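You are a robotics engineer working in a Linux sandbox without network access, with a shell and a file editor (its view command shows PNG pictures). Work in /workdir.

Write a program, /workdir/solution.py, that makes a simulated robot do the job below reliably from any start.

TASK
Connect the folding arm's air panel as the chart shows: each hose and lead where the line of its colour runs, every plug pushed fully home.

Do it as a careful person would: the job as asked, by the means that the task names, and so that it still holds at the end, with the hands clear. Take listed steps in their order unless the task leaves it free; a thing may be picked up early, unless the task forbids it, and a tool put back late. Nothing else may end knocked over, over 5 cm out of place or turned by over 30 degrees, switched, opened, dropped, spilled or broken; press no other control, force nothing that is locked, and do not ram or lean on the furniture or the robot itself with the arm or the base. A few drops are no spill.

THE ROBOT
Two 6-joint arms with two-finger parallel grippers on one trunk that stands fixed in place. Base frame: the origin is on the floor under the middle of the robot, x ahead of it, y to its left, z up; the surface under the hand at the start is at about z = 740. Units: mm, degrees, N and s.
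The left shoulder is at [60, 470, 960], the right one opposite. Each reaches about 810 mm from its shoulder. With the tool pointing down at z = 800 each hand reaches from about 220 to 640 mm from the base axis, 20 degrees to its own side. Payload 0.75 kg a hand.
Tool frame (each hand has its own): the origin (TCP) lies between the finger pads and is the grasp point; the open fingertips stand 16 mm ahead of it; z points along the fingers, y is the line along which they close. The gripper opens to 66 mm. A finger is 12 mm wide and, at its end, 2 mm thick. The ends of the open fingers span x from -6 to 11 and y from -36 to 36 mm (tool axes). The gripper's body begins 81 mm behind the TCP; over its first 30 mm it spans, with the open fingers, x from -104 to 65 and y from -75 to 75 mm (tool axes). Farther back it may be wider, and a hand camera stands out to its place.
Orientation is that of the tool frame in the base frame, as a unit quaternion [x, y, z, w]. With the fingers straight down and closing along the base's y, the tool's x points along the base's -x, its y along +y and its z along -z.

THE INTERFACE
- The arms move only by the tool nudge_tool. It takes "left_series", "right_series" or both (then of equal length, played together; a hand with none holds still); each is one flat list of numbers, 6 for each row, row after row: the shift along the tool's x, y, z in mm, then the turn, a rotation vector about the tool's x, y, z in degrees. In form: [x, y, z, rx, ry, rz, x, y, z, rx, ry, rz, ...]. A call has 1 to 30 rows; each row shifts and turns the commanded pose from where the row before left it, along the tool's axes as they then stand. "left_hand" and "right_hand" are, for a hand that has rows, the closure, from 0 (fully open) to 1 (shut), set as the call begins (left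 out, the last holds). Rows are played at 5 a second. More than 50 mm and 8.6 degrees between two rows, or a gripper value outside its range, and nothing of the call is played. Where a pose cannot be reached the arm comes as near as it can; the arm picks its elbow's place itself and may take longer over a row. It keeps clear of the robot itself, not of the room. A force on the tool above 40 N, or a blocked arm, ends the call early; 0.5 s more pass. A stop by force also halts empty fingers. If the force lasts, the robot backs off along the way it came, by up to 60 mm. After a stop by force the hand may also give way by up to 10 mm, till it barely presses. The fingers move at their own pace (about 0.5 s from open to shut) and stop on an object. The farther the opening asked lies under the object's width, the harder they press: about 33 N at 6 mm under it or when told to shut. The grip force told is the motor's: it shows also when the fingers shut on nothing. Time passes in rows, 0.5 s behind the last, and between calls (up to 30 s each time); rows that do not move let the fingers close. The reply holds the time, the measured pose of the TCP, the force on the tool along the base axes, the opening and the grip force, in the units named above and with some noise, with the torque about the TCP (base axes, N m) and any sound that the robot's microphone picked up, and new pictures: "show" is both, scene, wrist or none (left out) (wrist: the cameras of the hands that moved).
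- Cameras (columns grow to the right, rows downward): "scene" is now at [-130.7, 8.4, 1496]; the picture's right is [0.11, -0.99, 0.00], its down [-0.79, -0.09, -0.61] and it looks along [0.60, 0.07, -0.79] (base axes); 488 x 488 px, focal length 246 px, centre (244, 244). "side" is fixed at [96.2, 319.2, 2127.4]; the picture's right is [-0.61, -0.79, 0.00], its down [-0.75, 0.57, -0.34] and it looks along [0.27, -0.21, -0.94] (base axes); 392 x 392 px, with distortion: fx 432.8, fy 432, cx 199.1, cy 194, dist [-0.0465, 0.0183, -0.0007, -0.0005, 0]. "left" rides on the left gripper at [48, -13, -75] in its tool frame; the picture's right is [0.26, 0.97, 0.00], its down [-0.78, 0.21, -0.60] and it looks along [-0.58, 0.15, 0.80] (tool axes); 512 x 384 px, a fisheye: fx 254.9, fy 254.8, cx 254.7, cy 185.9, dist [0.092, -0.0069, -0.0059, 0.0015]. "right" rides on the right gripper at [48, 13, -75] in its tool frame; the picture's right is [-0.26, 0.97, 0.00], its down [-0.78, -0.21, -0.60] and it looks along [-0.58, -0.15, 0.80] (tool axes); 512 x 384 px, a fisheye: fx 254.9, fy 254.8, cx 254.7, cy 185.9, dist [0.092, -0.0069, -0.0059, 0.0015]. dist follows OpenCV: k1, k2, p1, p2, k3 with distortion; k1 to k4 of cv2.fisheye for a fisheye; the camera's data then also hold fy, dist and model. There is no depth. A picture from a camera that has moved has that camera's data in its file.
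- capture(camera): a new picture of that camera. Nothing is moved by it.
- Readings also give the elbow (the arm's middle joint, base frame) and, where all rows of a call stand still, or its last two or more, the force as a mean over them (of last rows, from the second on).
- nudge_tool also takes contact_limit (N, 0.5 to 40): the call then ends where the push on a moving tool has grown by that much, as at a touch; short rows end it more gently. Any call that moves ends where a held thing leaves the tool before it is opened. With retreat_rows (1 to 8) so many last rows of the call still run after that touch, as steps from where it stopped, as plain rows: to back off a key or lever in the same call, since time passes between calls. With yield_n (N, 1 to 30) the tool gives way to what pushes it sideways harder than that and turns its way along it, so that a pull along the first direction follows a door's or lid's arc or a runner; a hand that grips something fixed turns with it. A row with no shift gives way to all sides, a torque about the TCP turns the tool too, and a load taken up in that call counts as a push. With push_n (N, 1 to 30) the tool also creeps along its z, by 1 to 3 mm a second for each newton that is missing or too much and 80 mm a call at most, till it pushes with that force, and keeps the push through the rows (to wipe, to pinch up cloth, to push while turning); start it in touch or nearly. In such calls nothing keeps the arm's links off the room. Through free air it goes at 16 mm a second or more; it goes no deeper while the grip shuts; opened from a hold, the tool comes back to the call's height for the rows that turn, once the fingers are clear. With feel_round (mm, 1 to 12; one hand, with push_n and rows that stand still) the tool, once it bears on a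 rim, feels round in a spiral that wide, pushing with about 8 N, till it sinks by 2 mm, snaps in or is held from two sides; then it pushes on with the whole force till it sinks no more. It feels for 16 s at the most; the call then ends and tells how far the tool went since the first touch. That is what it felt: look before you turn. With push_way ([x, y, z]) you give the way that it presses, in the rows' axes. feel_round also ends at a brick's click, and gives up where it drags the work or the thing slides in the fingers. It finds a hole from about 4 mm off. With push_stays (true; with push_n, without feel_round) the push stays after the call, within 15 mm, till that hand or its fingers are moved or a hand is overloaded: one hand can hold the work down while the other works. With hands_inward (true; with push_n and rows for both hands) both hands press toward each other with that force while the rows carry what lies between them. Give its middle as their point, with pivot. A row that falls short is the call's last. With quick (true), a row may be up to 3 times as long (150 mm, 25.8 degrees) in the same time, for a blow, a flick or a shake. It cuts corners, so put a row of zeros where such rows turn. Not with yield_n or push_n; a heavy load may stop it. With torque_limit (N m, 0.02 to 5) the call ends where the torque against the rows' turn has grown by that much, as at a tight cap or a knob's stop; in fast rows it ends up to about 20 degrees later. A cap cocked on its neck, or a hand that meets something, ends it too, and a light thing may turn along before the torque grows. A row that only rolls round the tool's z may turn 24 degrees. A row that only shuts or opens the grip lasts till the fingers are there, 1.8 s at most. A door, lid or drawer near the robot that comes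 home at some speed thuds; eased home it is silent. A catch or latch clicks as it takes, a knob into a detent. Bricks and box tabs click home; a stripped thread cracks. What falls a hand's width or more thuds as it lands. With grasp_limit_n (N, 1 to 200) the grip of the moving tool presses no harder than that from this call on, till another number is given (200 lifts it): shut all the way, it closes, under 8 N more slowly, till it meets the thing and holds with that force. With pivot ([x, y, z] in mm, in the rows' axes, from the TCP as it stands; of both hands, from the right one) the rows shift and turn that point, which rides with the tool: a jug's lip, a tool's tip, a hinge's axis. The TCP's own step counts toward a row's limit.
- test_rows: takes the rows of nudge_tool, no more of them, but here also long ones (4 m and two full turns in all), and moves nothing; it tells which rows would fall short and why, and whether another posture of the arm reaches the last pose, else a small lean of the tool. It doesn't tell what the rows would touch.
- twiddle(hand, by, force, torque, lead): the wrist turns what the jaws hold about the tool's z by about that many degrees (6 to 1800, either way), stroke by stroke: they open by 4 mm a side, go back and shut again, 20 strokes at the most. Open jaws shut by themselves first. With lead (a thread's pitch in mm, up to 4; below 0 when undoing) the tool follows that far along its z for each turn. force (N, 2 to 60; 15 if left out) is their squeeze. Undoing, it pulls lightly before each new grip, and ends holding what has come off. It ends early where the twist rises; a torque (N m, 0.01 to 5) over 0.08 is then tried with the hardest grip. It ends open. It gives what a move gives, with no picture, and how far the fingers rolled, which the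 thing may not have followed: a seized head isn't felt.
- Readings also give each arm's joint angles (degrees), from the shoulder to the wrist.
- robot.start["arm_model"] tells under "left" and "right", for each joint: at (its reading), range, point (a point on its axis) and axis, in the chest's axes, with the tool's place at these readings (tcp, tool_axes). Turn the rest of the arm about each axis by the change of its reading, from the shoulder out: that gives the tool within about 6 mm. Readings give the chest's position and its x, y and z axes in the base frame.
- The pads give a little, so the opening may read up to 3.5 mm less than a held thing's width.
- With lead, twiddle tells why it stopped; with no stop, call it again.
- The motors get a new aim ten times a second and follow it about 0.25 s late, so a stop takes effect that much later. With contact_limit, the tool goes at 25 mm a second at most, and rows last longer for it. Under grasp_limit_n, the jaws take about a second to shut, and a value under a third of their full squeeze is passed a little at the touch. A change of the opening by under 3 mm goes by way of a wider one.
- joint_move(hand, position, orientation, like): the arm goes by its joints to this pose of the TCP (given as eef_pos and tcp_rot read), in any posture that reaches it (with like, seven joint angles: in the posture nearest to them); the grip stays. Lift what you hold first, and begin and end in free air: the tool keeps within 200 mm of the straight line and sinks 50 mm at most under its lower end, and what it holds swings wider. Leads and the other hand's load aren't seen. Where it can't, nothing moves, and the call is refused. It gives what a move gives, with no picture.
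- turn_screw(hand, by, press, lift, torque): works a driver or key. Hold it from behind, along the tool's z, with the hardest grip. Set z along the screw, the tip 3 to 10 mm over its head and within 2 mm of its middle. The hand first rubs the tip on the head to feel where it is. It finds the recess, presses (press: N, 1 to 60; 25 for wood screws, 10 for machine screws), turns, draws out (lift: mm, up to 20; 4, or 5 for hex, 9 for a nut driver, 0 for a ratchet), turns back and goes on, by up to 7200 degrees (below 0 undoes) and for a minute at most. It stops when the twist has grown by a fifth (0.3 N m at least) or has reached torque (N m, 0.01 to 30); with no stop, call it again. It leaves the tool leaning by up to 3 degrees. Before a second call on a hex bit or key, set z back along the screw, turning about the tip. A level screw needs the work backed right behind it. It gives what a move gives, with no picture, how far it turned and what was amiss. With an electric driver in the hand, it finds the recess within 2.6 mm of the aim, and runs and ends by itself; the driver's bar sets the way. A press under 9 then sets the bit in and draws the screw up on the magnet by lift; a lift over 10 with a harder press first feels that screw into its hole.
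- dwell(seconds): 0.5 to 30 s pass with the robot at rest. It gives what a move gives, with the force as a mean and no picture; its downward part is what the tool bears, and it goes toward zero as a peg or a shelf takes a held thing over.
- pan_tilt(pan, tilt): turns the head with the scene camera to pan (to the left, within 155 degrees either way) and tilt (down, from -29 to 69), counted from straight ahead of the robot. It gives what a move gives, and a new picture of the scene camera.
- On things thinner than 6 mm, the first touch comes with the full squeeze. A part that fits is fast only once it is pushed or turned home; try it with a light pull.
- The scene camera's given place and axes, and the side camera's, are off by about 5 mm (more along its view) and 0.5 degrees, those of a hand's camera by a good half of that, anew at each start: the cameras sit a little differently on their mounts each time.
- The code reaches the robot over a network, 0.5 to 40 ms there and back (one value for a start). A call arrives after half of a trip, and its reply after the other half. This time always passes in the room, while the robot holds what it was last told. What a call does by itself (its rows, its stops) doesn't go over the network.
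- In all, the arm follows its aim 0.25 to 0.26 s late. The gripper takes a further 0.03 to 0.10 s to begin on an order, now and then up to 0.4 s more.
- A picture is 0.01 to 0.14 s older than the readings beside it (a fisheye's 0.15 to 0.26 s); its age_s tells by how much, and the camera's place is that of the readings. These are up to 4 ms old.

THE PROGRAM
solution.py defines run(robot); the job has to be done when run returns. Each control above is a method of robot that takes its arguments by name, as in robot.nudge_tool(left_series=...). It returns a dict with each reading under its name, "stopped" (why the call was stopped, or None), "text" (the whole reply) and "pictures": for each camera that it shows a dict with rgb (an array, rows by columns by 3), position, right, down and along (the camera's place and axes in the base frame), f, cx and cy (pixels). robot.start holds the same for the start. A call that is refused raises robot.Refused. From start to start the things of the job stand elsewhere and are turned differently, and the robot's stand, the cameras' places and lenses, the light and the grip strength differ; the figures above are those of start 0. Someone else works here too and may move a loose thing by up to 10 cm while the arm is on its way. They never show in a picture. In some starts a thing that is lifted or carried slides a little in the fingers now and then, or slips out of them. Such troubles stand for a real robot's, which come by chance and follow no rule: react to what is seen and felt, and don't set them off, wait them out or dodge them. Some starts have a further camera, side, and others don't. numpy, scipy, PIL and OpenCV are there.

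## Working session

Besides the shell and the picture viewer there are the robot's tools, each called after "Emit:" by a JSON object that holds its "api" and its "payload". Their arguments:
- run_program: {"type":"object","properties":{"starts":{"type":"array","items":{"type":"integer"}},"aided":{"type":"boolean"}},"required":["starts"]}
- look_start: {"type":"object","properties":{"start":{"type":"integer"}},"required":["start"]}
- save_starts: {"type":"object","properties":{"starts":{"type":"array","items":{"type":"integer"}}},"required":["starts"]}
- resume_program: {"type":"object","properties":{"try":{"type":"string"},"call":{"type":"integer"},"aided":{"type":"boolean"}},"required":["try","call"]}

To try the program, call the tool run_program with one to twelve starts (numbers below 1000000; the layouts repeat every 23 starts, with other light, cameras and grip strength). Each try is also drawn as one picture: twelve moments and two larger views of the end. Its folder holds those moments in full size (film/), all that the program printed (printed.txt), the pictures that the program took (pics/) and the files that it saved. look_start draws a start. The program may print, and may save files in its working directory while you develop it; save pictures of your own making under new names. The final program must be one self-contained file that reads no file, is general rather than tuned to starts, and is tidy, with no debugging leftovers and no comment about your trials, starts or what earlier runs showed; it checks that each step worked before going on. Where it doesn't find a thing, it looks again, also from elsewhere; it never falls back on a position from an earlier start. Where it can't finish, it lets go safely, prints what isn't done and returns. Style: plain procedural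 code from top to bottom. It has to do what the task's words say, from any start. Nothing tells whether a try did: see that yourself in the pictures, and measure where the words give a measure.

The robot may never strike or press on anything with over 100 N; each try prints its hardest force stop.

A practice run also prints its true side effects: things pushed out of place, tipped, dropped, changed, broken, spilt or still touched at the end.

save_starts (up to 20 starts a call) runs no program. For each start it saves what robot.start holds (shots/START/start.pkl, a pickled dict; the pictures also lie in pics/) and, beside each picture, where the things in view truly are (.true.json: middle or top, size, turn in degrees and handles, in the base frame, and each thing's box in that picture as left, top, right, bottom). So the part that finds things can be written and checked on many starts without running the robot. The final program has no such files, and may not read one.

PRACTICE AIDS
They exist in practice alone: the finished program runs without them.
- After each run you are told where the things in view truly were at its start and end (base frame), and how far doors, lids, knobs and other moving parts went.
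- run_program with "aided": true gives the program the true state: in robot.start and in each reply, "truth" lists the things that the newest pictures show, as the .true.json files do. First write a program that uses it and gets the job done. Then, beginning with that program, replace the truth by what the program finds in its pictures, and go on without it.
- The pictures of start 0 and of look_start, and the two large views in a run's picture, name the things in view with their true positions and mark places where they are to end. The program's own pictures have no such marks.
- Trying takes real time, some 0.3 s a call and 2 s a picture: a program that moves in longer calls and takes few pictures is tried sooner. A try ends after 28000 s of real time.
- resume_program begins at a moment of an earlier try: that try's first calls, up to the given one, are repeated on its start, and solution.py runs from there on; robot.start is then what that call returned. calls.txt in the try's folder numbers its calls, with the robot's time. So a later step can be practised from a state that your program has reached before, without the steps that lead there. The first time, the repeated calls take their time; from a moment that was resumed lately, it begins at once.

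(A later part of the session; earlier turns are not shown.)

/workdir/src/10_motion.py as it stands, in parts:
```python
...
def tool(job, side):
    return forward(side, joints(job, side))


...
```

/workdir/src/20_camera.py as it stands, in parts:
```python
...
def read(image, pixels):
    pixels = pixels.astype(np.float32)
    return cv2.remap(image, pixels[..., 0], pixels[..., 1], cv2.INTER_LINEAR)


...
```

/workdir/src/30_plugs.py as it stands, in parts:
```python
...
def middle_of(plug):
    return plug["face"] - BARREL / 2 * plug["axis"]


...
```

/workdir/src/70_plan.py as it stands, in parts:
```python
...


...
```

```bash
    for k in np.nonzero((girth > 0.5) & (girth < 1.9) & (ranges < 480))[0]:
        middles = view["position"] + rays[k] * (ranges[k] + height / rays[k, 2])[:, None] + shift[:, None] * axes
        allowed = possible(middles)
        if not allowed.any():
            continue
        faces = middles + BARREL / 2 * axes
        score = cover(view, colour, faces, axes, 2.0) * allowed - 0.03 * (level > 0)
        if score.max() < 0.45:
            continue
        face, axis = faces[score.argmax()], axes[score.argmax()]
        if pointing(view, colour, face, axis) < 0:
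            face, axis = face - BARREL * axis, -axis
        plug = fit_plug(view, colour, face, axis, lambda f, a: np.array([(f[2] - lying) / 6, a[2] / 0.1]))
        if plug["share"] > 0.5 and pointing(view, colour, plug["face"], plug["axis"]) > 0.3 and possible(middle_of(plug)):
            plugs.append(plug)
    plugs.sort(key=lambda plug: -plug["share"])
    return [plug for k, plug in enumerate(plugs)
            if all(length(middle_of(plug) - middle_of(other)) > 12 for other in plugs[:k])]
E
python3 - <<'E'
s=open('/workdir/old/40_panel.py').read()
s=s.replace('''# ---------------------------------------------------------------- panel
''','''# ---------------------------------------------------------------- panel
# The panel's pose is the x and y of its socket COIL and its turn about z.
''')
s=s.replace('''def socket_place(''','''def in_panel(panel, points):
    return (points - [panel[0], panel[1], 0]) @ turn("z", panel[2])


def socket_place(''')
s=s.replace('def locate(view, panel, names, doubt=(12, 12, 6, 3, 3, 3)):','def locate(view, panel, names, doubt):')
open('/workdir/src/40_panel.py','w').write(s)
E
cat > src/50_room.py <<'E'


# ---------------------------------------------------------------- room to move
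# Boxes on the table, in the panel's axes: from and to toward the back, from and to toward the left, top.

PLATE = (-50, 175, -45, 322, 744)
BLOCKS = [(-29, 22, -25, 305, 785), (90, 153, -30, 305, 785), (-18, 45, 265, 301, 800)]
CHART = [(205, 450, -75, 365, 790), (240, 450, -75, 365, 1010)]
# Balls that fill the hand, in the tool's axes: x, y, z, radius. A finger's y counts from its pad.
FINGER = np.array([[0, 1, 10, 4], [0, 4, -6, 8], [0, 8, -25, 13], [0, 13, -50, 19], [0, 17, -72, 22]])
BODY = np.array([[0, -50, -105, 26], [0, 0, -105, 26], [0, 50, -105, 26], [48, -13, -92, 20], [48, 13, -92, 20],
                 [-50, 0, -125, 24], [-88, -10, -122, 22], [-88, 10, -122, 22], [0, 0, -150, 36], [0, 0, -200, 40]])


def distance_to(panel, boxes, points):
    p, boxes = in_panel(panel, points)[..., None, :], np.array(boxes, float)
    beside = np.maximum(boxes[:, [0, 2]] - p[..., :2], p[..., :2] - boxes[:, [1, 3]]).clip(0)
    return np.sqrt(np.sum(beside**2, -1) + (p[..., 2] - boxes[:, 4]).clip(0)**2).min(-1)


def standing_plugs(job):
    return [(back - 8, back + 8, left - 8, left + 8, SOCKET_Z + BARREL + TAIL + 8)
            for back, left in (SOCKETS[name] for name in job["home"])]


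def clearance(job, place, axes, width):
    """The room left round the hand at tool poses: to the panel, its plugs, the table and what stands about it."""
    finger = FINGER + [0, width / 2, 0, 0]
    balls = np.vstack([finger, finger * [1, -1, 1, 1], BODY])
    points = place[..., None, :] + balls[:, :3] @ np.swapaxes(axes, -1, -2)
    x, _, z = np.moveaxis(points, -1, 0)
    things = distance_to(job["panel"], BLOCKS + CHART + standing_plugs(job), points)
    table = np.where(balls[:, 2] < -80, z - TABLE_Z, np.inf)
    own_stand = np.hypot((x - 180).clip(0), (z - 835).clip(0))
    far_side = np.hypot((735 - x).clip(0), (z - 850).clip(0))
    return (np.min([things, table, own_stand, far_side], axis=0) - balls[:, 3]).min(-1)


def trouble(job, side, place, axes, width):
    """What speaks against coming down on tool poses from above: infinite where it can't be done."""
    cost = np.maximum(strain(inverse(side, place, axes)), strain(inverse(side, place + HOVER * UP, axes)))
    able = np.isfinite(cost)
    room = clearance(job, place[able], axes[able], width)
    cost[able] += np.where(room > -1, 8 * np.exp(-room / 7), np.inf)
    return cost


def travel(job, side, goal, height):
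    """Go to a posture, turning the wrist evenly and keeping the tool at a height on the way."""
    q = joints(job, side)
    (p0, p1), _ = forward(side, np.array([q, goal]))
    count = int(max(length(p1 - p0) / 30, np.abs(goal - q).max() / 6)) + 2
    shares = np.linspace(0, 1, count + 1)[1:, None]
    bulge = np.minimum(5 * np.minimum(shares, 1 - shares), 1) * min(length(p1 - p0) / 100 + count / 20, 1)
    line = p0 + shares * (p1 - p0)
    line += bulge * (height - line[:, 2:]).clip(0) * UP
    best = -np.inf, None
    for detour in (0, 40, 80):
        path = q + shares * (goal - q)
        for _ in range(6):
            path = np.array([nudged(side, *pair, 3) for pair in zip(path, line + bulge * [-detour, 0, detour / 3])])
            path[:, 2] = np.maximum(path[:, 2], JOINT_RANGE[0, 2] - 3)
        room = min(clearance(job, *forward(side, path), job[side]["width"]).min(), 15) - detour / 20
        best = max(best, (room, list(path)), key=lambda way: way[0])
    say("  travel", side, goal.round(), count, "room %.0f" % best[0])
    return follow(job, side, best[1])
E
cat > src/60_survey.py <<'E'


# ---------------------------------------------------------------- looking about

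EYE, GAZE = np.array([48.0, 0, -75]), unit(np.array([-0.3, 0, 1]))
TABLE = level_grid(np.array([480.0, 0, TABLE_Z + 3]), 600, 5)[60:175]
ABOVE_CABLES = 940.0


def viewing(side, target, distance, off_heading, lean, roll):
    """Postures in which a hand's camera sees a place just above its fingers."""
    heading = bearing(target - shoulder(side)) + SIGN[side] * off_heading
    axes = leaning(heading, lean) @ turn("z", SIGN[side] * roll)
    return inverse(side, target - axes @ (EYE + distance * GAZE), axes)


def use_arm(job, side):
    """Park the other arm, so that this one has the table to itself."""
    for other in SIGN:
        if other != side and np.abs(joints(job, other) - PARKED).max() > 8:
            park(job, other)


def park(job, side):
    travel(job, side, PARKED, ABOVE_CABLES)
    take_aim(job, side, PARKED)


def survey_panel(job, side):
    """Look at the sockets from postures that differ in each joint of the wrist. Gives the number of good views."""
    good = 0
    for look_from in ((240, 0, 15, 0), (240, -55, 40, 0), (240, 55, 45, 0), (230, 0, 20, 90), (230, 40, 40, 160),
                      (230, -35, 30, 130)):
        middle = on_panel(job["panel"], 50, 134)
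        targets = middle + np.arange(20, 200, 20)[:, None] * unit((shoulder(side) - middle) * LEVEL)
        postures = [q for q in viewing(side, targets, *look_from) if q[2] > 50 and np.isfinite(strain(q))]
        if postures:
            take_aim(job, side, postures[0])
            view = look(job, side)
            doubt = (12, 12, 6, 3, 3, 3) if job["sightings"] else (30, 30, 6, 3, 3, 6)
            rings = locate(view, job["panel"], SOCKETS, doubt)[1]
            if len(rings) >= 4:
                job["sightings"].append((view["taken"], rings))
                calibrate(job)
                good += 1
            say("survey", side, postures[0].round(), len(rings), job["panel"], job[side]["offset"], job[side]["mount"])
    take_aim(job, side, PARKED)
    return good


def find_panel(job):
    """Find the panel with the head, turning it if need be, and measure it with both hands."""
    for side in SIGN:
        take_aim(job, side, PARKED)
    for pan, tilt in ((0, 45), (15, 55), (-15, 35)):
        view = view_of(job["robot"].pan_tilt(pan=pan, tilt=tilt)["pictures"]["scene"])
        view["table"] = table_colour(view, job["left"]["table"])
        job["panel"], job["sightings"] = guess_panel(view), []
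        if job["panel"] is not None and all(survey_panel(job, side) >= 3 for side in SIGN):
            return True
    return False


def loose_places(job, colour):
    """A test of where a loose plug of a colour may be: not in anything that stands there, nor on the like colour."""
    solid = BLOCKS + CHART + standing_plugs(job) + [PLATE[:4] + (800,)] * (colour == "black")

    def possible(points):
        x, y, z = np.moveaxis(points, -1, 0)
        within = (x > 190) & (x < 745) & (np.abs(y) < 650) & (z > TABLE_Z - 8) & (z < 830)
        return within & (distance_to(job["panel"], solid, points) > 1)

    return possible


def note_cables(job, view):
    """Mark on a map of the table where cables lie, as far as the view shows it."""
    pixels = project(view, TABLE)
    seen = in_picture(view, pixels) & (length(TABLE - view["position"]) < 450)
    seen &= read(likeness(view, "black"), pixels) < 0.2
    for colour, marks in job["cables"].items():
        marks[seen] = read(likeness(view, colour), pixels)[seen] > 0.4


def look_down(job, target):
    """Take a picture of a place on the table with the arm that does so at most ease."""
    off_heading, lean = lattice([-40, -20, 0, 20, 40], [0, 15, 30, 45])
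    ways = []
    for side in SIGN:
        postures = viewing(side, target, 290, off_heading, lean, 0)
        cost = strain(postures) + (lean / 20)**2 + (off_heading / 30)**2 + length(target - shoulder(side)) / 100
        cost += 100 * (clearance(job, *forward(side, postures), 66) < 20)
        ways.append((cost.min(), side, postures[cost.argmin()]))
    cost, side, q = min(ways)
    if cost > 100:
        return None
    use_arm(job, side)
    job[side]["width"] = 66
    travel(job, side, q, ABOVE_CABLES)
    view = look(job, side)
    note_cables(job, view)
    return view


def search(job, colour, hint):
    """The loose plugs of a colour, looked for from the hinted place outward."""
    x, y = lattice([290, 420, 550, 660], np.arange(-420, 421, 210))
    targets = sorted(np.stack([x, y, TABLE_Z + 0 * x], -1), key=lambda target: length(target - hint))
    for target in [hint * LEVEL + TABLE_Z * UP] + targets:
        view = look_down(job, target)
        plugs = find_plugs(view, colour, loose_places(job, colour)) if view else []
        say("search", colour, target.round(), shown(plugs), tplugs(job["robot"], colour))
        if plugs:
            return plugs
    return []
E
cat > src/70_plan.py <<'E'


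# ---------------------------------------------------------------- planning
# A grip is (about, bank, lean): the fingers lean toward the pin (about 0) or the cable (about 180) with the camera
# on top, and are banked about the plug's axis. Only a plug held at a good lean toward its pin can be plugged in.

HOVER, GAP = 70.0, 8.0
BANKS = (0, 12, -12, 22, -22)
PLUGGING_GRIPS = [(0, bank, lean) for bank in BANKS for lean in (45, 38)]
MOVING_GRIPS = [(about, bank, lean) for about in (0, 180) for bank in BANKS for lean in (35, 20, 5, -10)]


def grip_pose(plug, style):
    about, bank, lean = style
    axis = plug["axis"]
    axes = (turn("z", bearing(axis)) @ turn("y", -rise_of(axis)) @ turn("x", bank)
            @ leaning(about, lean) @ turn("z", 180))
    return middle_of(plug) - (16 - KIND[plug["colour"]]["radius"]) * axes[..., 2], axes


def grip_cost(job, side, plugs, style):
    """What speaks against gripping plugs, given by arrays of poses, in a style."""
    width = 2 * (KIND[plugs["colour"]]["radius"] + GAP)
    return trouble(job, side, *grip_pose(plugs, style), width) + (style[1] / 13)**2 + 0.5 * (style[2] in (38, -10))


def seen_from(place, axes, plug):
    return dict(plug, face=(plug["face"] - place) @ axes, axis=plug["axis"] @ axes)


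def carried_by(place, axes, held):
    return dict(held, face=place + axes @ held["face"], axis=axes @ held["axis"])


def upright_pose(held, face, heading):
    """Tool poses that stand a held plug upright with its face at a place."""
    axes = leaning(heading, np.degrees(np.arctan2(held["axis"][0], held["axis"][2])))
    return face - axes @ held["face"], axes


def best_heading(job, side, held, socket):
    """The cost and the heading of the best way to put a held plug into a socket."""
    headings = np.arange(-180.0, 180.0, 4.0)
    place, axes = upright_pose(held, socket_place(job["panel"], socket), headings)
    cost = trouble(job, side, place, axes, 2 * KIND[held["colour"]]["radius"] + 10)
    return cost.min(), headings[cost.argmin()]


def direct_costs(job, plugs, socket):
    """For each arm and plugging grip: what it costs to take plugs straight to a socket."""
    sample = dict(plugs, face=np.zeros(3), axis=direction(0.0))
    costs = {}
    for side in SIGN:
        for style in PLUGGING_GRIPS:
            ending = best_heading(job, side, seen_from(*grip_pose(sample, style), sample), socket)[0]
            if np.isfinite(ending):
                costs[side, style] = ending + grip_cost(job, side, plugs, style)
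    return costs


def resting_places(job, colour, socket, anchor):
    """Poses on the table from which a plug can go straight to a socket, and the cost of each."""
    x, y, heading = lattice(np.arange(250, 660, 25), np.arange(-450, 451, 25), np.arange(0, 360, 20))
    middles, axes = np.stack([x, y, TABLE_Z + KIND[colour]["radius"] + 0 * x], -1), direction(heading)
    room = np.min([distance_to(job["panel"], [PLATE] + CHART, middles + k * axes) for k in (-45, 0, 25)], axis=0)
    away = (middles - anchor) * LEVEL
    cable = length(away - 25 * axes) + 50 * (1 - np.sum(unit(away) * axes, -1))
    fit = (room > 15) & (cable < 290)
    middles, axes, room, cable = middles[fit], axes[fit], room[fit], cable[fit]
    places = {"colour": colour, "face": middles + BARREL / 2 * axes, "axis": axes}
    others = sum(marks for name, marks in job["cables"].items() if name != colour)
    crowd = ndimage.gaussian_filter(np.float32(others), 4)[tuple(np.int32((middles - TABLE[0, 0])[:, :2].T / 5))]
    cost = np.min(list(direct_costs(job, places, socket).values()) + [np.full(len(room), np.inf)], axis=0)
    cost += 4 * np.exp(-(room - 15) / 15) + 4 * np.exp((cable - 290) / 35) + 60 * crowd
    best = np.argsort(cost)[:600]
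    return dict(places, face=places["face"][best], axis=axes[best]), cost[best]


def lay_down_way(job, side, style, places, costs):
    """The cheapest of the resting places for a plug that an arm holds in a style: cost, place, style there."""
    styles = [(style[0], bank, style[2]) for bank in BANKS[:3]]
    total = np.array([costs + grip_cost(job, side, places, there) for there in styles])
    which, k = np.unravel_index(total.argmin(), total.shape)
    return total.min(), dict(places, face=places["face"][k], axis=places["axis"][k]), styles[which]


def as_one(plug):
    return dict(plug, face=plug["face"][None], axis=plug["axis"][None])


def plan_for(job, plug, socket):
    """The cheapest way to bring a plug on to its socket: cost, arm, grip, and where to lay it down on the way."""
    plans = [(cost[0], side, style, None) for (side, style), cost in direct_costs(job, as_one(plug), socket).items()]
    if min((plan[0] for plan in plans), default=np.inf) > 12:
        places, costs = resting_places(job, plug["colour"], socket, anchor_of(job, plug))
        costs = costs + length(places["face"] - plug["face"]) / 150 + 5
        for side in SIGN:
            for style in MOVING_GRIPS:
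                taking = grip_cost(job, side, as_one(plug), style)[0]
                if np.isfinite(taking) and len(costs):
                    cost, *there = lay_down_way(job, side, style, places, costs)
                    plans.append((taking + cost, side, style, there))
    return min(plans, key=lambda plan: plan[0], default=(np.inf, None, None, None))


def anchor_of(job, plug):
    """The place that a plug's cable ties it to: the socket of its other end, or else where it lies."""
    taken = [name for name in WIRING[plug["colour"]] if name in job["home"]]
    return socket_place(job["panel"], taken[0]) if taken else plug["face"]
E
cat > src/80_handle.py <<'E'


# ---------------------------------------------------------------- handling

ABOVE_PLUGS = 870.0


def holds(job, side, colour):
    return -3.5 < opening(job, side) - 2 * KIND[colour]["radius"] < 1.5


def refit_held(job, side, view, held):
    """The pose of a plug in the fingers, as the picture shows it if it does so clearly."""
    place, axes = tool(job, side)
    pointer = held["axis"]
    own_axes = axes @ np.array([np.cross([0, 1, 0], pointer), [0, 1, 0], pointer]).T
    plug = refit_plug(view, carried_by(place, axes, held), own_axes, np.array([3, 1.2, 7]), np.array([1.5, 12, 1]))
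    found = seen_from(place, axes, plug)
    say("  held", found["face"], "alpha %.1f" % np.degrees(np.arctan2(found["axis"][0], found["axis"][2])), found["share"])
    return dict(found, axis=unit(found["axis"] * [1, 0, 1])) if found["share"] > 0.45 else held


def let_go(job, side, colour):
    """Open the fingers a little, draw them back along their length and go up."""
    grip(job, side, max(2 * KIND[colour]["radius"] + 12, job[side]["width"]))
    place, axes = tool(job, side)
    slide(job, side, place - 30 * axes[:, 2] + 8 * UP, axes, step=10)
    lift(job, side, 50)


def pick(job, side, plug, style):
    """Grip a lying plug and lift it. Gives its pose in the hand, or None."""
    colour = plug["colour"]
    use_arm(job, side)
    job[side]["width"] = 2 * (KIND[colour]["radius"] + GAP)
    place, axes = grip_pose(plug, style)
    travel(job, side, inverse(side, place + HOVER * UP, axes), ABOVE_CABLES - 40)
    possible = loose_places(job, colour)
    near = find_plugs(look(job, side), colour, lambda p: possible(p) & (length(p - middle_of(plug)) < 30))
    say(" near", shown(near))
    if not near or not np.isfinite(grip_cost(job, side, as_one(near[0]), style)[0]):
        return None
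    plug = near[0]
    for _ in range(3):
        place, axes = grip_pose(plug, style)
        settle(job, side, place + 20 * UP, axes, 2.5)
        plug = refit_plug(look(job, side), plug, np.eye(3), np.array([6, 6, 4]), np.array([5, 5, 12]))
        place, axes = grip_pose(plug, style)
        slide(job, side, place - 3 * UP, axes, step=8)
        plug = refit_plug(look(job, side), plug, np.eye(3), np.array([5, 5, 2.5]), np.array([4, 4, 12]))
        miss = (middle_of(plug) - tool(job, side)[0]) @ axes - (middle_of(plug) - place) @ axes
        off = (place - tool(job, side)[0]) @ turn("z", bearing(plug["axis"]))
        say(" down", shown([plug]), "off", off, "z %.1f" % tool(job, side)[0][2], force(job, side))
        if plug["share"] > 0.45 and abs(off[0]) < 3 and abs(off[1]) < 5 and off[2] > -2.5:
            break
    else:
        lift(job, side, HOVER)
        return None
    held = seen_from(*tool(job, side), plug)
    held.update(face=held["face"] * [1, 0, 1], axis=unit(held["axis"] * [1, 0, 1]))
    stop = grip(job, side, 0)
    say(" grip", opening(job, side), held["face"], force(job, side))
    if stop or not holds(job, side, colour):
        let_go(job, side, colour)
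        return None
    lift(job, side, HOVER)
    return refit_held(job, side, look(job, side), held) if holds(job, side, colour) else None


def lay_down(job, side, held, there, style):
    """Lay a held plug on the table."""
    axes = grip_pose(there, style)[1]
    place = middle_of(there) - axes @ middle_of(held)
    travel(job, side, inverse(side, place + HOVER * UP, axes), ABOVE_PLUGS - 20)
    if holds(job, side, held["colour"]):
        slide(job, side, place + 15 * UP, axes, learn=True)
        slide(job, side, place - 2 * UP, axes, step=8)
    say(" laid", tool(job, side)[0] - place, force(job, side), tplugs(job["robot"], held["colour"]))
    let_go(job, side, held["colour"])


def socket_as_seen(job, view, socket):
    """Where a socket lies for the arm that took a picture, whatever error that arm has left."""
    free = [name for name in SOCKETS if name not in job["home"]]
    better, rings = locate(view, job["panel"], free, (3, 3, 1.5, 0.7, 0.7, 0.7))
    place = view["position"] + view["axes"] @ better["axes"].T @ (socket_place(job["panel"], socket) - better["position"])
    say("  socket", place - socket_place(job["panel"], socket), len(rings), socket in rings)
    return place


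def plug_in(job, side, held, socket):
    """Carry a held plug to a socket and push it home. Tells whether it is home; if not, it may still be held."""
    colour = held["colour"]
    pin = KIND[colour]["pin"]
    cost, heading = best_heading(job, side, held, socket)
    say(" plug in", socket, side, "cost %.1f" % cost, heading)
    if not np.isfinite(cost):
        return False
    target = socket_place(job["panel"], socket)
    place, axes = upright_pose(held, target + (pin + 42) * UP, heading)
    travel(job, side, inverse(side, place, axes), ABOVE_PLUGS)
    for spiral in (4, 7, 10):
        for height in (14, 4):
            if not holds(job, side, colour):
                return False
            view = look(job, side)
            held, target = refit_held(job, side, view, held), socket_as_seen(job, view, socket)
            settle(job, side, *upright_pose(held, target + (pin + height) * UP, heading), 1.2 + height / 10)
        say("  over", carried_by(*tool(job, side), held)["face"] - target, force(job, side), tplugs(job["robot"], colour))
        play(job, side, np.zeros((2, 6)), push_n=15, feel_round=spiral, push_way=(-UP @ tool(job, side)[1]).tolist())
        snapped = "snap" in str(job["reading"].get("heard"))
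        held = refit_held(job, side, look(job, side), held)
        proud = (carried_by(*tool(job, side), held)["face"] - target)[2]
        say("  felt", carried_by(*tool(job, side), held)["face"] - target, snapped, force(job, side), tplugs(job["robot"], colour))
        if holds(job, side, colour) and proud < 2.5:
            let_go(job, side, colour)
            return True
        lift(job, side, 25)
    lift(job, side, 35)
    return False
E
cat > src/90_job.py <<'E'


# ---------------------------------------------------------------- the job

def new_job(robot):
    job = {"robot": robot, "reading": robot.start, "home": [], "hints": {},
           "cables": {colour: np.zeros(TABLE.shape[:2]) for colour in WIRING if colour != "black"}}
    for side in SIGN:
        job[side] = {"aim": read_joints(robot.start, side), "width": 66, "offset": np.zeros(6), "mount": np.zeros(6),
                     "learnt": np.zeros((2, 6)), "table": np.array([190.0, 175.0, 150.0])}
    return job


def survey_table(job):
    """Note where the cables and their plugs lie."""
    for back, left in ((130, 440), (-80, 400), (-130, 140), (-80, -130), (120, -160)):
        view = look_down(job, on_panel(job["panel"], back, left, TABLE_Z))
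        for colour in WIRING if view else ():
            for plug in find_plugs(view, colour, loose_places(job, colour)):
                job["hints"][colour] = middle_of(plug)
                say("table", shown([plug]))


def connect(job, colour):
    """Plug in both ends of one cable."""
    for _ in range(10):
        free = [name for name in WIRING[colour] if name not in job["home"]]
        plugs = search(job, colour, job["hints"].get(colour, socket_place(job["panel"], WIRING[colour][0]))) if free else []
        if not plugs:
            return
        socket = min(free, key=lambda name: length(socket_place(job["panel"], name) - plugs[0]["face"]))
        (cost, side, style, there), plug = min(((plan_for(job, plug, socket), plug) for plug in plugs),
                                               key=lambda way: way[0][0])
        say("PLAN", colour, socket, "%.1f" % cost, side, style, there and (shown(there[:1]), there[1]), "t", job["reading"]["t"])
        if not np.isfinite(cost):
            return
        job["hints"][colour] = middle_of(plug)
        held = pick(job, side, plug, style)
        if held and there:
            lay_down(job, side, held, *there)
            job["hints"][colour] = middle_of(there[0])
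        elif held and plug_in(job, side, held, socket):
            job["home"].append(socket)
            anchor = socket_place(job["panel"], socket)
            job["hints"][colour] = anchor + 170 * unit((middle_of(plug) - anchor) * LEVEL)
        elif held and holds(job, side, colour):
            lay_down(job, side, held, plug, style)


def connect_all(job):
    for colour in WIRING:
        connect(job, colour)
    for side in SIGN:
        park(job, side)


def run(robot):
    job = new_job(robot)
    if find_panel(job):
        survey_table(job)
        connect_all(job)
    print("home:", job["home"])
E
cat > dev/rec.py <<'E'


import pickle, time, copy, glob, traceback
np.set_printoptions(precision=1, suppress=True, linewidth=200)
LOG=[]; STATES={}; JOB=[None]
def snap():
    if JOB[0] is not None:
        j={k:v for k,v in JOB[0].items() if k not in ('robot','reading','sightings','cables')}
        STATES[len(LOG)-1]=dict(copy.deepcopy(j),cables={k:np.packbits(v>0) for k,v in JOB[0]['cables'].items()})
class Rec:
    def __init__(s, robot):
        s.r=robot; s.start=robot.start; s.Refused=robot.Refused; s.truth=robot.start.get('truth')
        LOG.append(('start',{},robot.start))
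    def __getattr__(s,name):
        def f(**kw):
            snap()
            out=getattr(s.r,name)(**kw)
            o=dict(out)
            if o.get('pictures'): o['pictures']={c:dict(p,rgb=None,png=cv2.imencode('.png',p['rgb'])[1]) for c,p in o['pictures'].items()}
            LOG.append((name,kw,o))
            if out.get('truth'): s.truth=out['truth']
            extra=[k for k in out if k not in KNOWN and 'mean force' not in k and 'joints allow' not in k]
            if out['stopped'] or extra: print('   [%d]'%(len(LOG)-1),str(out['stopped']).split('hand):')[-1][:70],{k[-22:]:out[k] for k in extra})
            return out
        return f
KNOWN=['stops so far','stopped','text','t','chest position','chest axes','head pan, tilt','truth','pictures','taken','arm_model']+[s+k for s in ('left_','right_') for k in ('eef_pos','tcp_rot','contact_force','torque','opening','grasp_force','joint angles','elbow')]
def save():
    snap(); pickle.dump(LOG,open('log.pkl','wb')); pickle.dump(STATES,open('states.pkl','wb'))
def unpack(s):
    s=dict(s); s['cables']={k:np.unpackbits(v)[:TABLE[...,0].size].reshape(TABLE.shape[:2]).astype(float) for k,v in s['cables'].items()}; s['sightings']=[]; return s
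def restore(job,run,call):
    job.update(unpack(pickle.load(open(glob.glob('/workdir/runs/%03d*/states.pkl'%run)[0],'rb'))[call]))
def say(*a): print(len(LOG)-1,*a,flush=True)
def tplugs(rb,col): return ' '.join('T%d,%d,%d/%d'%(*t['centre'],t['tilt']) for t in rb.truth or [] if t['name'].startswith(col) and 'plug' in t['name'])
def shown(plugs): return ' '.join('%s%.1f,%.1f,%.1f h%.0f r%.0f s%.2f'%(p['colour'][:3],*(p['face']-12*p['axis']),bearing(p['axis']),rise_of(p['axis']),p.get('share',0)) for p in plugs)
def force(job,side):
    r=job['reading']; return 'F%s'%np.array(r.get(side+'_mean force',r[side+'_contact_force'])).round()
_run,_new_job=run,new_job
def new_job(robot):
    JOB[0]=_new_job(robot); return JOB[0]
RESUME=None
def run(robot):
    rb=Rec(robot); t0=time.time()
    try:
        if RESUME: job=new_job(rb); restore(job,*RESUME[:2]); RESUME[2](job)
        else: _run(rb)
    finally:
        save(); print('real',round(time.time()-t0),'sim',JOB[0]['reading']['t'],JOB[0]['reading'].get('stops so far'))
E
cat > dev/b.sh <<'E'
#!/bin/bash
# build: b.sh [extra python appended]   |  b.sh final
cd /workdir
if [ "$1" = final ]; then cat src/*.py | grep -vE '^\s*say\(' > solution.py; else cat src/*.py dev/rec.py > solution.py; echo -e "$1" >> solution.py; fi
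python3 -m py_compile solution.py && wc -l solution.py
E
chmod +x dev/b.sh; dev/b.sh
python3 - <<'E'
s=open('/workdir/dev/tools.py').read()
s=s.replace("np.set_printoptions(precision=2","exec(open('/workdir/dev/rec.py').read())\nnp.set_printoptions(precision=2")
s=s.replace("v['table']=table_colour(v) if table is None else table","v['table']=table_colour(v,np.array([190.,175,150])) if table is None else table")
s=s[:s.index('def states(')]+'''def states(n,k=0): return pickle.load(open(sorted(glob.glob(f'/workdir/runs/{int(n):03d}*'))[k]+'/states.pkl','rb'))
def jobat(L,S,i):
    j=unpack(S[i]); j['reading']=reading_at(L,i); return j
def calv(L,i,job):
    cam=list(L[i][2]['pictures'])[0]; v=view_of(L[i][2]['pictures'][cam])
    v=true_view(cam,v,read_joints(reading_at(L,i),cam),job[cam]['offset'],job[cam]['mount']); v['table']=table_colour(v,job[cam]['table']); return v
'''
open('/workdir/dev/tools.py','w').write(s)
s=open('/workdir/dev/view.py').read()
s=s.replace('''    return pickle.load(open(f'/workdir/runs/{run}/log.pkl','rb'))''','''    import glob
    L=pickle.load(open(sorted(glob.glob(f'/workdir/runs/{run}*/log.pkl'))[0],'rb'))
    for n,kw,o in L:
        for p in (o.get('pictures') or {}).values():
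            if p['rgb'] is None: p['rgb']=cv2.imdecode(p['png'],1)
    return L''')
open('/workdir/dev/view.py','w').write(s)
E
cd dev; cat > t12.py <<'E'
from tools import *
from lay import layout
import time
class R: pass
S=pickle.load(open('/workdir/shots/0/start.pkl','rb')); r=R(); r.start=S
PY={0:-35,20:-35,15:-178,21:-178,22:-178}
for k in [int(a) for a in sys.argv[1].split(',')]:
    job=new_job(r); job['panel']=np.array([453,PY.get(k,-80),0.])
    for c in WIRING:
        P=[]
        for t in layout(k):
            if t['name'].startswith(c) and 'plug' in t['name']:
                a=direction(t['yaw']+90.); P.append({'colour':c,'face':np.array([*t['centre'][:2],740+KIND[c]['radius']])+12*a,'axis':a})
        t0=time.time(); s=WIRING[c][0]
        (cost,side,style,there),plug=min(((plan_for(job,p,s),p) for p in P),key=lambda w:w[0][0])
        o='%d %s %s %.1f %s %s %s'%(k,shown([plug])[:-9],s,cost,side,style,there and shown(there[:1])[3:-9])
        job['home'].append(s); A=socket_place(job['panel'],s); a=unit((plug['face']-A)*LEVEL); p2=dict(plug,face=(A+185*a)*LEVEL+747*UP,axis=a); s=WIRING[c][1]
        cost,side,style,there=plan_for(job,p2,s); job['home'].append(s)
        print(o,'|',s,'%.1f'%cost,side,style,there and shown(there[:1])[3:-9],'%.1fs'%(time.time()-t0))
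E
python3 t12.py 0,5,22
```

```text
1133 solution.py
0 yel591.0,344.0,746.5 h124 SW 10.6 left (180, 0, 20) 525.3,398.0,746.5 h-80 | HOME 13.5 left (180, 0, 5) 551.5,426.3,746.5 h40 1.4s
0 gre381.0,-162.0,747.5 h63 B 5.7 right (0, 0, 45) None | UP 11.6 right (0, 0, 5) 324.7,-77.0,747.5 h-100 0.4s
0 red476.0,354.0,747.5 h-78 DOWN 3.8 left (0, 0, 38) None | A 10.2 left (0, 0, 5) 423.1,374.3,747.5 h-160 0.8s
0 bla594.0,-192.0,746.5 h114 ARM 9.4 right (0, -22, 38) None | COIL 12.7 right (180, 12, 5) 501.5,-226.3,746.5 h-40 0.7s
0 blu339.0,300.0,747.5 h-120 OUT 3.5 left (0, 0, 38) None | P 9.9 left (0, 0, 5) 324.7,302.0,747.5 h100 0.7s
5 yel644.0,345.0,746.5 h-153 SW 12.4 left (180, 0, 35) 500.3,427.0,746.5 h80 | HOME 17.0 left (180, -12, 5) 551.5,376.3,746.5 h40 0.8s
5 gre387.0,-221.0,747.5 h82 B 4.3 right (0, 0, 38) None | UP 12.0 right (0, 0, 5) 274.0,-51.7,747.5 h-120 0.4s
5 red498.0,306.0,747.5 h99 DOWN 9.8 left (180, 0, 5) 475.3,348.0,747.5 h-80 | A 10.3 left (0, 0, 5) 476.5,351.3,747.5 h40 1.9s
5 bla519.0,-205.0,746.5 h111 ARM 5.0 right (0, 0, 38) None | COIL 10.2 right (0, 0, 5) 476.5,-226.3,746.5 h-40 0.6s
5 blu453.0,354.0,747.5 h-76 OUT 3.6 left (0, 0, 38) None | P 9.8 left (180, 0, 20) 426.0,351.7,747.5 h60 0.9s
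22 yel592.0,249.0,746.5 h-148 SW 12.0 left (180, 0, 20) 501.0,326.7,746.5 h60 | HOME 16.8 left (180, 0, 20) 349.7,77.0,746.5 h100 0.9s
22 gre348.0,-179.0,747.5 h99 B 3.9 right (0, 0, 38) None | UP 11.6 right (0, 0, 5) 298.5,-173.7,747.5 h140 0.5s
22 red493.0,210.0,747.5 h-124 DOWN 5.1 left (0, 0, 38) None | A 11.5 left (0, 0, 5) 476.5,251.3,747.5 h40 0.7s
22 bla628.0,-294.0,746.5 h124 ARM 12.7 right (180, -12, 5) 525.3,-323.0,746.5 h80 | COIL 12.4 right (0, 12, 5) 576.5,-376.3,746.5 h-40 0.8s
22 blu378.0,232.0,747.5 h-127 OUT 4.1 left (0, 0, 45) None | P 10.2 left (0, 0, 5) 351.0,201.7,747.5 h60 0.9s
```

```bash
cd /workdir; python3 - <<'E'
s=open('src/50_room.py').read()
s=s.replace('''    return (np.min([things, table, own_stand, far_side], axis=0) - balls[:, 3]).min(-1)''','''    room = np.min([things, table, own_stand, far_side], axis=0) - balls[:, 3]
    return np.min(room * np.where(balls[:, 2] > -30, 3, 1), axis=-1)''')
s=s.replace('''to the panel, its plugs, the table and what stands about it."""''','''to the panel, its plugs, the table and what stands about it.
    The fingers' ends need less, so that their room counts threefold."""''')
open('src/50_room.py','w').write(s)
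s=open('src/80_handle.py').read()
s=s.replace('''        miss = (middle_of(plug) - tool(job, side)[0]) @ axes - (middle_of(plug) - place) @ axes
        off = (place - tool(job, side)[0]) @''','''        off = (grip_pose(plug, style)[0] - tool(job, side)[0]) @''')
open('src/80_handle.py','w').write(s)
E
dev/b.sh
```

```text
1134 solution.py
```

Emit:
{"api": "run_program", "payload": {"starts": [0], "aided": true}}

```text
start 0: the program crashed; ended at 303 s after 169 calls; force stops 0; side effects: ap green hose b is still touched; picture: runs/010_start0/film.png
truly, at the start (base frame, mm): blue hose middle [403.0, 392.0, 743.0]; blue hose plug middle [339.0, 300.0, 747.0], turned 150.0 degrees; blue hose plug middle [383.0, 281.0, 747.0], turned 149.0 degrees; red hose middle [471.0, 469.0, 746.0]; red hose plug middle [476.0, 354.0, 747.0], turned -168.0 degrees; red hose plug middle [517.0, 370.0, 747.0], turned -170.0 degrees; green hose middle [297.0, -237.0, 743.0]; green hose plug middle [342.0, -133.0, 747.0], turned -32.0 degrees; green hose plug middle [381.0, -162.0, 747.0], turned -27.0 degrees; black lead middle [647.0, -289.0, 743.0]; black lead plug middle [594.0, -192.0, 746.0], turned 24.0 degrees; black lead plug middle [640.0, -179.0, 746.0], turned 32.0 degrees; yellow lead middle [550.0, 445.0, 745.0]; yellow lead plug middle [591.0, 344.0, 746.0], turned 34.0 degrees; yellow lead plug middle [633.0, 370.0, 746.0], turned 35.0 degrees
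truly, at the end (base frame, mm): blue hose middle [403.0, 392.0, 743.0]; blue hose plug middle [339.0, 300.0, 747.0], turned 150.0 degrees; blue hose plug middle [383.0, 281.0, 747.0], turned 149.0 degrees; red hose middle [601.0, 359.0, 745.0]; red hose plug middle [482.0, 352.0, 748.0], turned 101.0 degrees; red hose plug middle [510.0, 311.0, 748.0], turned 95.0 degrees; green hose middle [489.0, -86.0, 753.0]; green hose plug middle [348.0, -96.0, 748.0], turned 85.0 degrees; green hose plug middle [447.0, -2.0, 791.0], turned 90.0 degrees; black lead middle [647.0, -289.0, 743.0]; black lead plug middle [594.0, -192.0, 746.0], turned 24.0 degrees; black lead plug middle [640.0, -179.0, 746.0], turned 32.0 degrees; yellow lead middle [588.0, 279.0, 779.0]; yellow lead plug middle [581.0, 193.0, 798.0], turned 116.0 degrees; yellow lead plug middle [705.0, 318.0, 746.0], turned 72.0 degrees; chart middle [822.0, 214.0, 873.0], turned -91.0 degrees
.6 -15.2 -18.9]
159   held [ 2.6 -1.7 14.8] alpha 58.6 0.7
159   socket [-1.2  0.7  0.3] 4 True
160   settle [ 18.6  -6.8 -12.5]
161   settle [  1.3  -0.6 -11.7]
162   settle [  2.9  -1.6 -11.2]
162   over [ 3.5 -0.4  7.7] F[-1.  2.  0.] T342,-99,748/90 T464,25,801/57
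   [163] None {' since the first touch': [0.2, -10.1, -0.4]}
164   held [ 1.  -1.9 18.1] alpha 52.3 0.125
164   felt [ 8.9 -8.5  7.7] False F[-0.  0. 10.] T342,-98,748/90 T469,16,802/54
166   travel right [ 33.  19. 128. 100.  24.  70.] 39 room 15
   [167] None {' as far as the arm can': 'row 1 (row 1: joint 6 at its end (1 is at the shoulder); short by 6.0 mm and 4.0 degrees)'}
167  laid [ 56.2 165.1  45.9] F[ 4.  4. 15.] T343,-101,748/90 T450,-5,806/44
real 528 sim 303.0 None
Traceback (most recent call last):
  File "solution.py", line 1131, in run
    else: _run(rb)
          ~~~~^^^^
  File "solution.py", line 1084, in run
    connect_all(job)
    ~~~~~~~~~~~^^^^^
  File "solution.py", line 1075, in connect_all
    connect(job, colour)
    ~~~~~~~^^^^^^^^^^^^^
  File "solution.py", line 1070, in connect
    lay_down(job, side, held, plug, style)
    ~~~~~~~~^^^^^^^^^^^^^^^^^^^^^^^^^^^^^^
  File "solution.py", line 982, in lay_down
    let_go(job, side, held["colour"])
    ~~~~~~^^^^^^^^^^^^^^^^^^^^^^^^^^^
  File "solution.py", line 931, in let_go
    slide(job, side, place - 30 * axes[:, 2] + 8 * UP, axes, step=10)
    ~~~~~^^^^^^^^^^^^^^^^^^^^^^^^^^^^^^^^^^^^^^^^^^^^^^^^^^^^^^^^^^^^
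  File "solution.py", line 199, in slide
    return follow(job, side, list(path), learn)
  File "solution.py", line 184, in follow
    stop = send(job, side, aims)
  File "solution.py", line 160, in send
    stop = play(job, side, rows[first:first + 30])
  File "solution.py", line 140, in play
    reading = job["robot"].nudge_tool(**{side + "_series": np.ravel(rows).tolist(),
  File "solution.py", line 1102, in f
    out=getattr(s.r,name)(**kw)
Refused: row 9 steps farther than a row can; nothing moved
```

```bash
cd /workdir; cut -c1-170 runs/010_start0/printed.txt | grep -v settle | head -120
```

```text
5 survey left [40. 16. 95. -0. 54.  0.] 8 [432.9 -24.3  -2.8] [-1.5 -3.5  2.8  0.4  4.3 -0.8] [ 1.7  0.7 -0.7  0.2 -0.1 -0. ]
7 survey left [ 67.  28.  93. -46.  61. 105.] 8 [434.1 -25.9  -3.3] [-1.2 -2.8  5.   1.3 -1.2 -1.2] [ 3.9  2.  -1.7 -0.7  0.2 -0.1]
9 survey left [  11.   30.   94.   52.   63. -112.] 8 [452.9 -46.3   1. ] [ 0.  -0.6  0.   2.   1.8  2.1] [ 3.5  1.8  2.9 -0.3  0.  -0.1]
11 survey left [43. 22. 90. -1. 49. 93.] 7 [453.6 -47.9   1.9] [ 0.  -0.9  0.1  2.1  1.9  2.4] [ 5.2 -0.   4.5 -0.5  0.  -0. ]
13 survey left [ 23.  21. 101.  49.  46.  70.] 6 [453.1 -47.2   1.3] [-0.  -0.9  0.5  2.1  1.4  1.5] [ 3.   0.2  3.  -0.5  0.1 -0. ]
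15 survey left [  54.   24.   90.  -30.   49. -165.] 7 [452.1 -47.1   0.8] [ 0.  -0.4  0.   2.2  1.7  1.2] [ 2.5  0.8  1.4 -0.3  0.  -0. ]
18 survey right [52. 40. 55.  0. 70.  0.] 9 [452.6 -45.8   0.6] [-0.6 -0.9  0.5  0.8  2.9 -0.6] [ 1.1 -0.3 -0.4 -0.1 -0.1 -0. ]
20 survey right [ 73.  47.  58. -42.  70.  90.] 9 [458.8 -39.3   1.3] [-1.8 -0.2  0.4  2.8  0.8 -3.2] [ 1.3 -1.1 -0.5 -0.1  0.3  0. ]
22 survey right [ 29.  49.  58.  48.  70. -95.] 9 [455.9 -41.2   0.9] [-1.1 -0.3  0.3  2.7  1.6 -2.1] [ 0.2 -3.1  1.   0.1  0.   0. ]
24 survey right [54. 41. 56. -1. 63. 92.] 9 [454.  -41.5   0.4] [-1.3 -0.3  0.1  2.9  1.9 -2.2] [ 1.4 -1.2  1.6  0.1  0.1  0. ]
26 survey right [38. 46. 58. 38. 57. 91.] 9 [455.  -40.8   0.5] [-1.3 -0.1 -0.   2.9  1.9 -2.6] [ 0.7 -0.6  1.   0.1  0.1 -0. ]
28 survey right [  65.   26.   86.  -29.   50. -167.] 3 [455.  -40.8   0.5] [-1.3 -0.1 -0.   2.9  1.9 -2.6] [ 0.7 -0.6  1.   0.1  0.1 -0. ]
29   travel left [ 8. 28. 72.  0. 80. -0.] 9 room 15
31 table red513.8,369.2,745.9 h-78 r1 s1.00
31   travel left [ 20.  -7. 121.  -0.  66.   0.] 10 room 15
33 table red469.0,355.3,751.0 h-77 r-0 s1.00
33 table red510.9,371.4,749.9 h-77 r-2 s1.00
33 table blu334.5,297.9,741.4 h-113 r2 s1.00
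33 table blu377.5,282.0,747.7 h-112 r1 s1.00
33   travel left [55. 15. 93.  0. 72. -0.] 10 room 15
35 table yel598.1,350.2,741.3 h-48 r-5 s0.70
35 table gre378.5,-157.4,749.8 h61 r6 s0.93
35 table red512.3,371.2,750.3 h-74 r-5 s0.93
35 table red475.4,359.1,744.4 h-75 r-3 s0.72
35 table bla495.8,-91.5,744.4 h-5 r-5 s0.68
35 table blu380.0,282.6,743.7 h-111 r-3 s0.95
35   travel left [  0. -15. 118.   0.  77.   0.] 13 room 15
37   travel right [43. 11. 98. -0. 70.  0.] 11 room 15
39 table gre338.3,-138.3,749.3 h54 r3 s0.97
39 table gre377.5,-166.0,749.2 h55 r5 s0.93
39 table bla631.7,-179.7,752.9 h105 r-1 s0.80
39 table bla588.4,-192.6,750.7 h105 r-2 s0.65
39   travel right [28. 21. 89.  0. 56. -0.] 7 room 15
41 table bla632.2,-182.8,750.2 h103 r-5 s1.00
41 table bla587.9,-195.1,748.1 h105 r-3 s0.82
41   travel right [  0. -15. 118.   0.  77.   0.] 11 room 15
43   travel left [12. 34. 63. -0. 84.  0.] 11 room 15
45 search yellow [597. 352. 740.] yel591.7,342.2,736.5 h-55 r-3 s0.88 yel635.9,369.2,734.8 h-55 r-3 s0.75 T591,344,746/90 T633,370,746/90
45 PLAN yellow SW 2.3 left (0, 0, 38) None t 73.0
45   travel left [ 3. 37. 92. 48. 38. 93.] 17 room 15
48  near yel587.0,340.4,745.9 h-57 r-3 s0.82
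52  down yel588.8,340.4,747.8 h-57 r-3 s0.95 off [-0.3 -0.7 -0.5] z 756.2 F[-11.   2.  10.]
53  grip 11.6 [10.4  0.  18.4] F[-10.   1.   9.]
55   held [ 9.6 -0.8 17.8] alpha 51.9 0.625
55  plug in SW left cost 0.9 -72.0
55   travel left [  15.   40.   86.   69.   45. -105.] 35 room 15
58   held [10.6  0.  17.3] alpha 53.5 0.625
58   socket [-1.  -2.8 -1.2] 6 True
60   held [10.   0.  17.8] alpha 52.9 0.7
60   socket [-0.9 -2.  -0.5] 6 True
61   over [-0.5 -0.3 12.8] F[-7.  2.  3.] T580,192,811/4 T705,318,746/90
   [62]  it sank and bears again, or is held from two sides; the commanded pos {' since the first touch': [-0.3, 0.6, -6.7], 'heard': 'snap', 'd in row 2 (left hand)': 'i
63   held [12.6 -0.2 14.6] alpha 64.1 0.35
63   felt [ 0.4 -0.6  0.3] True F[-10.   4.  10.] T580,192,798/3 T705,318,746/90
66   travel left [12. 32. 65. -0. 82.  0.] 20 room 15
68 search yellow [592. 361. 740.]  T581,193,798/3 T705,318,746/90
68   travel left [ 6. 22. 83.  0. 76. -0.] 4 room 15
70 search yellow [550. 420. 740.]  T581,193,798/3 T705,318,746/90
70   travel left [ 5. 24. 83.  0. 58. -0.] 5 room 15
72 search yellow [660. 420. 740.]  T581,193,798/3 T705,318,746/90
72   travel left [28. 35. 61. -0. 84.  0.] 8 room 15
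74 search yellow [550. 210. 740.]  T581,193,798/3 T705,318,746/90
74   travel left [23. 35. 65.  0. 65. -0.] 5 room 15
76 search yellow [660. 210. 740.]  T581,193,798/3 T705,318,746/90
76   travel left [  8.  -1. 115.   0.  67.  -0.] 10 room 15
78 search yellow [420. 420. 740.]  T581,193,798/3 T705,318,746/90
78   travel left [36. 13. 96.  0. 71. -0.] 8 room 15
80 search yellow [420. 210. 740.]  T581,193,798/3 T705,318,746/90
80   travel left [ 12. -26. 138.  -0.  68.   0.] 10 room 15
82 search yellow [290. 420. 740.]  T581,193,798/3 T705,318,746/90
82   travel left [ 49.  -4. 118.  -0.  66.   0.] 8 room 15
84 search yellow [290. 210. 740.]  T581,193,798/3 T705,318,746/90
84   travel left [44. 41. 54.  0. 70.  0.] 12 room 15
86 search yellow [550.   0. 740.] yel498.1,43.3,733.7 h179 r-1 s0.53 T581,193,798/3 T705,318,746/90
86 PLAN yellow HOME 20.2 left (0, 22, 5) ('yel349.7,123.0,746.5 h-100 r0 s0.00', (0, 0, 5)) t 137.6
86   travel left [37. 57. 47. 22. 67. 28.] 6 room 15
88  near yel491.7,45.0,743.1 h-179 r-2 s0.53
94  down yel483.5,43.8,748.4 h-179 r-4 s0.05 off [ 7.1  0.3 -8.7] z 766.1 F[11. -5.  0.]
100  down yel483.5,44.3,747.8 h179 r-4 s0.25 off [ 5.3 -0.3 -8.8] z 765.6 F[-11.  10.  12.]
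104  down yel482.5,44.9,749.4 h177 r-5 s0.03 off [ 9.4  0.5 -7.3] z 765.6 F[ 9. -0. 17.]
105   travel left [44. 26. 80. -0. 59.  0.] 7 room 15
107 search yellow [500.  43. 740.] yel587.5,197.1,786.1 h-163 r-20 s0.65 T581,193,798/3 T705,318,746/90
107 PLAN yellow HOME inf left (0, 0, 45) None t 157.0
107   travel left [  0. -15. 118.   0.  77.   0.] 14 room 15
109   travel right [44. 12. 98.  0. 71.  0.] 11 room 15
111 search green [ 376. -168.  740.] gre338.3,-137.5,747.7 h54 r4 s1.00 gre376.5,-166.2,751.9 h55 r4 s0.85 T342,-133,747/90 T381,-162,747/90
111 PLAN green B 4.0 right (0, 12, 38) None t 164.7
111   travel right [ 33.  18. 129. 101.  25.  68.] 18 room 15
114  near 
114   travel right [44. 12. 98.  0. 71. -0.] 18 room 15
117 search green [ 375. -168.  740.] gre338.2,-139.0,750.6 h54 r4 s0.90 gre376.8,-166.8,751.8 h55 r4 s0.88 T342,-133,747/90 T381,-162,747/90
117 PLAN green B 4.0 right (0, 12, 38) None t 182.0
117   travel right [ 33.  18. 129.  99.  24.  69.] 18 room 15
120  near 
120   travel right [44. 12. 98.  0. 71. -0.] 18 room 15
123 search green [ 376. -168.  740.] gre377.0,-167.2,750.0 h55 r3 s0.90 gre338.1,-139.2,749.6 h55 r4 s0.85 T342,-133,747/90 T381,-162,747/90
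123 PLAN green B 4.0 right (0, 12, 38) None t 199.6
123   travel right [ 33.  19. 129.  99.  24.  70.] 18 room 15
126  near gre376.3,-161.8,747.2 h56 r-4 s0.57
130  down gre377.1,-162.8,750.5 h56 r-5 s0.93 off [-1.3 -0.6 -1. ] z 758.6 F[-9. -9. 13.]
131  grip 13.4 [ 9.6  0.  17. ] F[-6. -5.  6.]
133   held [12.1  0.3 12. ] alpha 67.5 0.725
133  plug in B right cost 1.8 16.0
133   travel right [ 64.  46.  84. -98.  44. 125.] 28 room 15
135   held [12.8 -1.4 12.7] alpha 66.4 0.75
135   socket [-0.7  0.6  0.4] 5 False
137   held [13.7 -1.4 10.7] alpha 74.9 0.475
137   socket [-1.1  0.6  0.1] 4 True
140   over [-1.8 -1.  14.3] F[ 3.  7. -5.] T343,-104,748/90 T458,25,811/14
   [141] None {' since the first touch': [0.2, 2.4, -4.0]}
142   held [12.7 -1.4 10.6] alpha 65.7 0.625
142   felt [2.1 7.5 9.6] False F[-1. -1.  9.] T343,-104,748/90 T460,32,808/28
144   held [ 8.3 -1.4 15. ] alpha 48.7 0.575
144   socket [0. 0. 0.] 0 False
148   held [ 8.6 -1.6 15. ] alpha 48.3 0.875
148   socket [-0.9  0.3  0.3] 4 True
151   over [ 4.3  2.9 16.3] F[-2. -2.  0.] T343,-103,748/90 T462,28,812/3
   [152] None {' since the first touch': [0.4, -8.1, -0.5]}
153   held [ 8.3 -1.4 15. ] alpha 48.7 0.775
153   felt [ 9.  -1.5 14. ] False F[-0.  0.  9.] T343,-104,748/90 T466,23,810/7
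```

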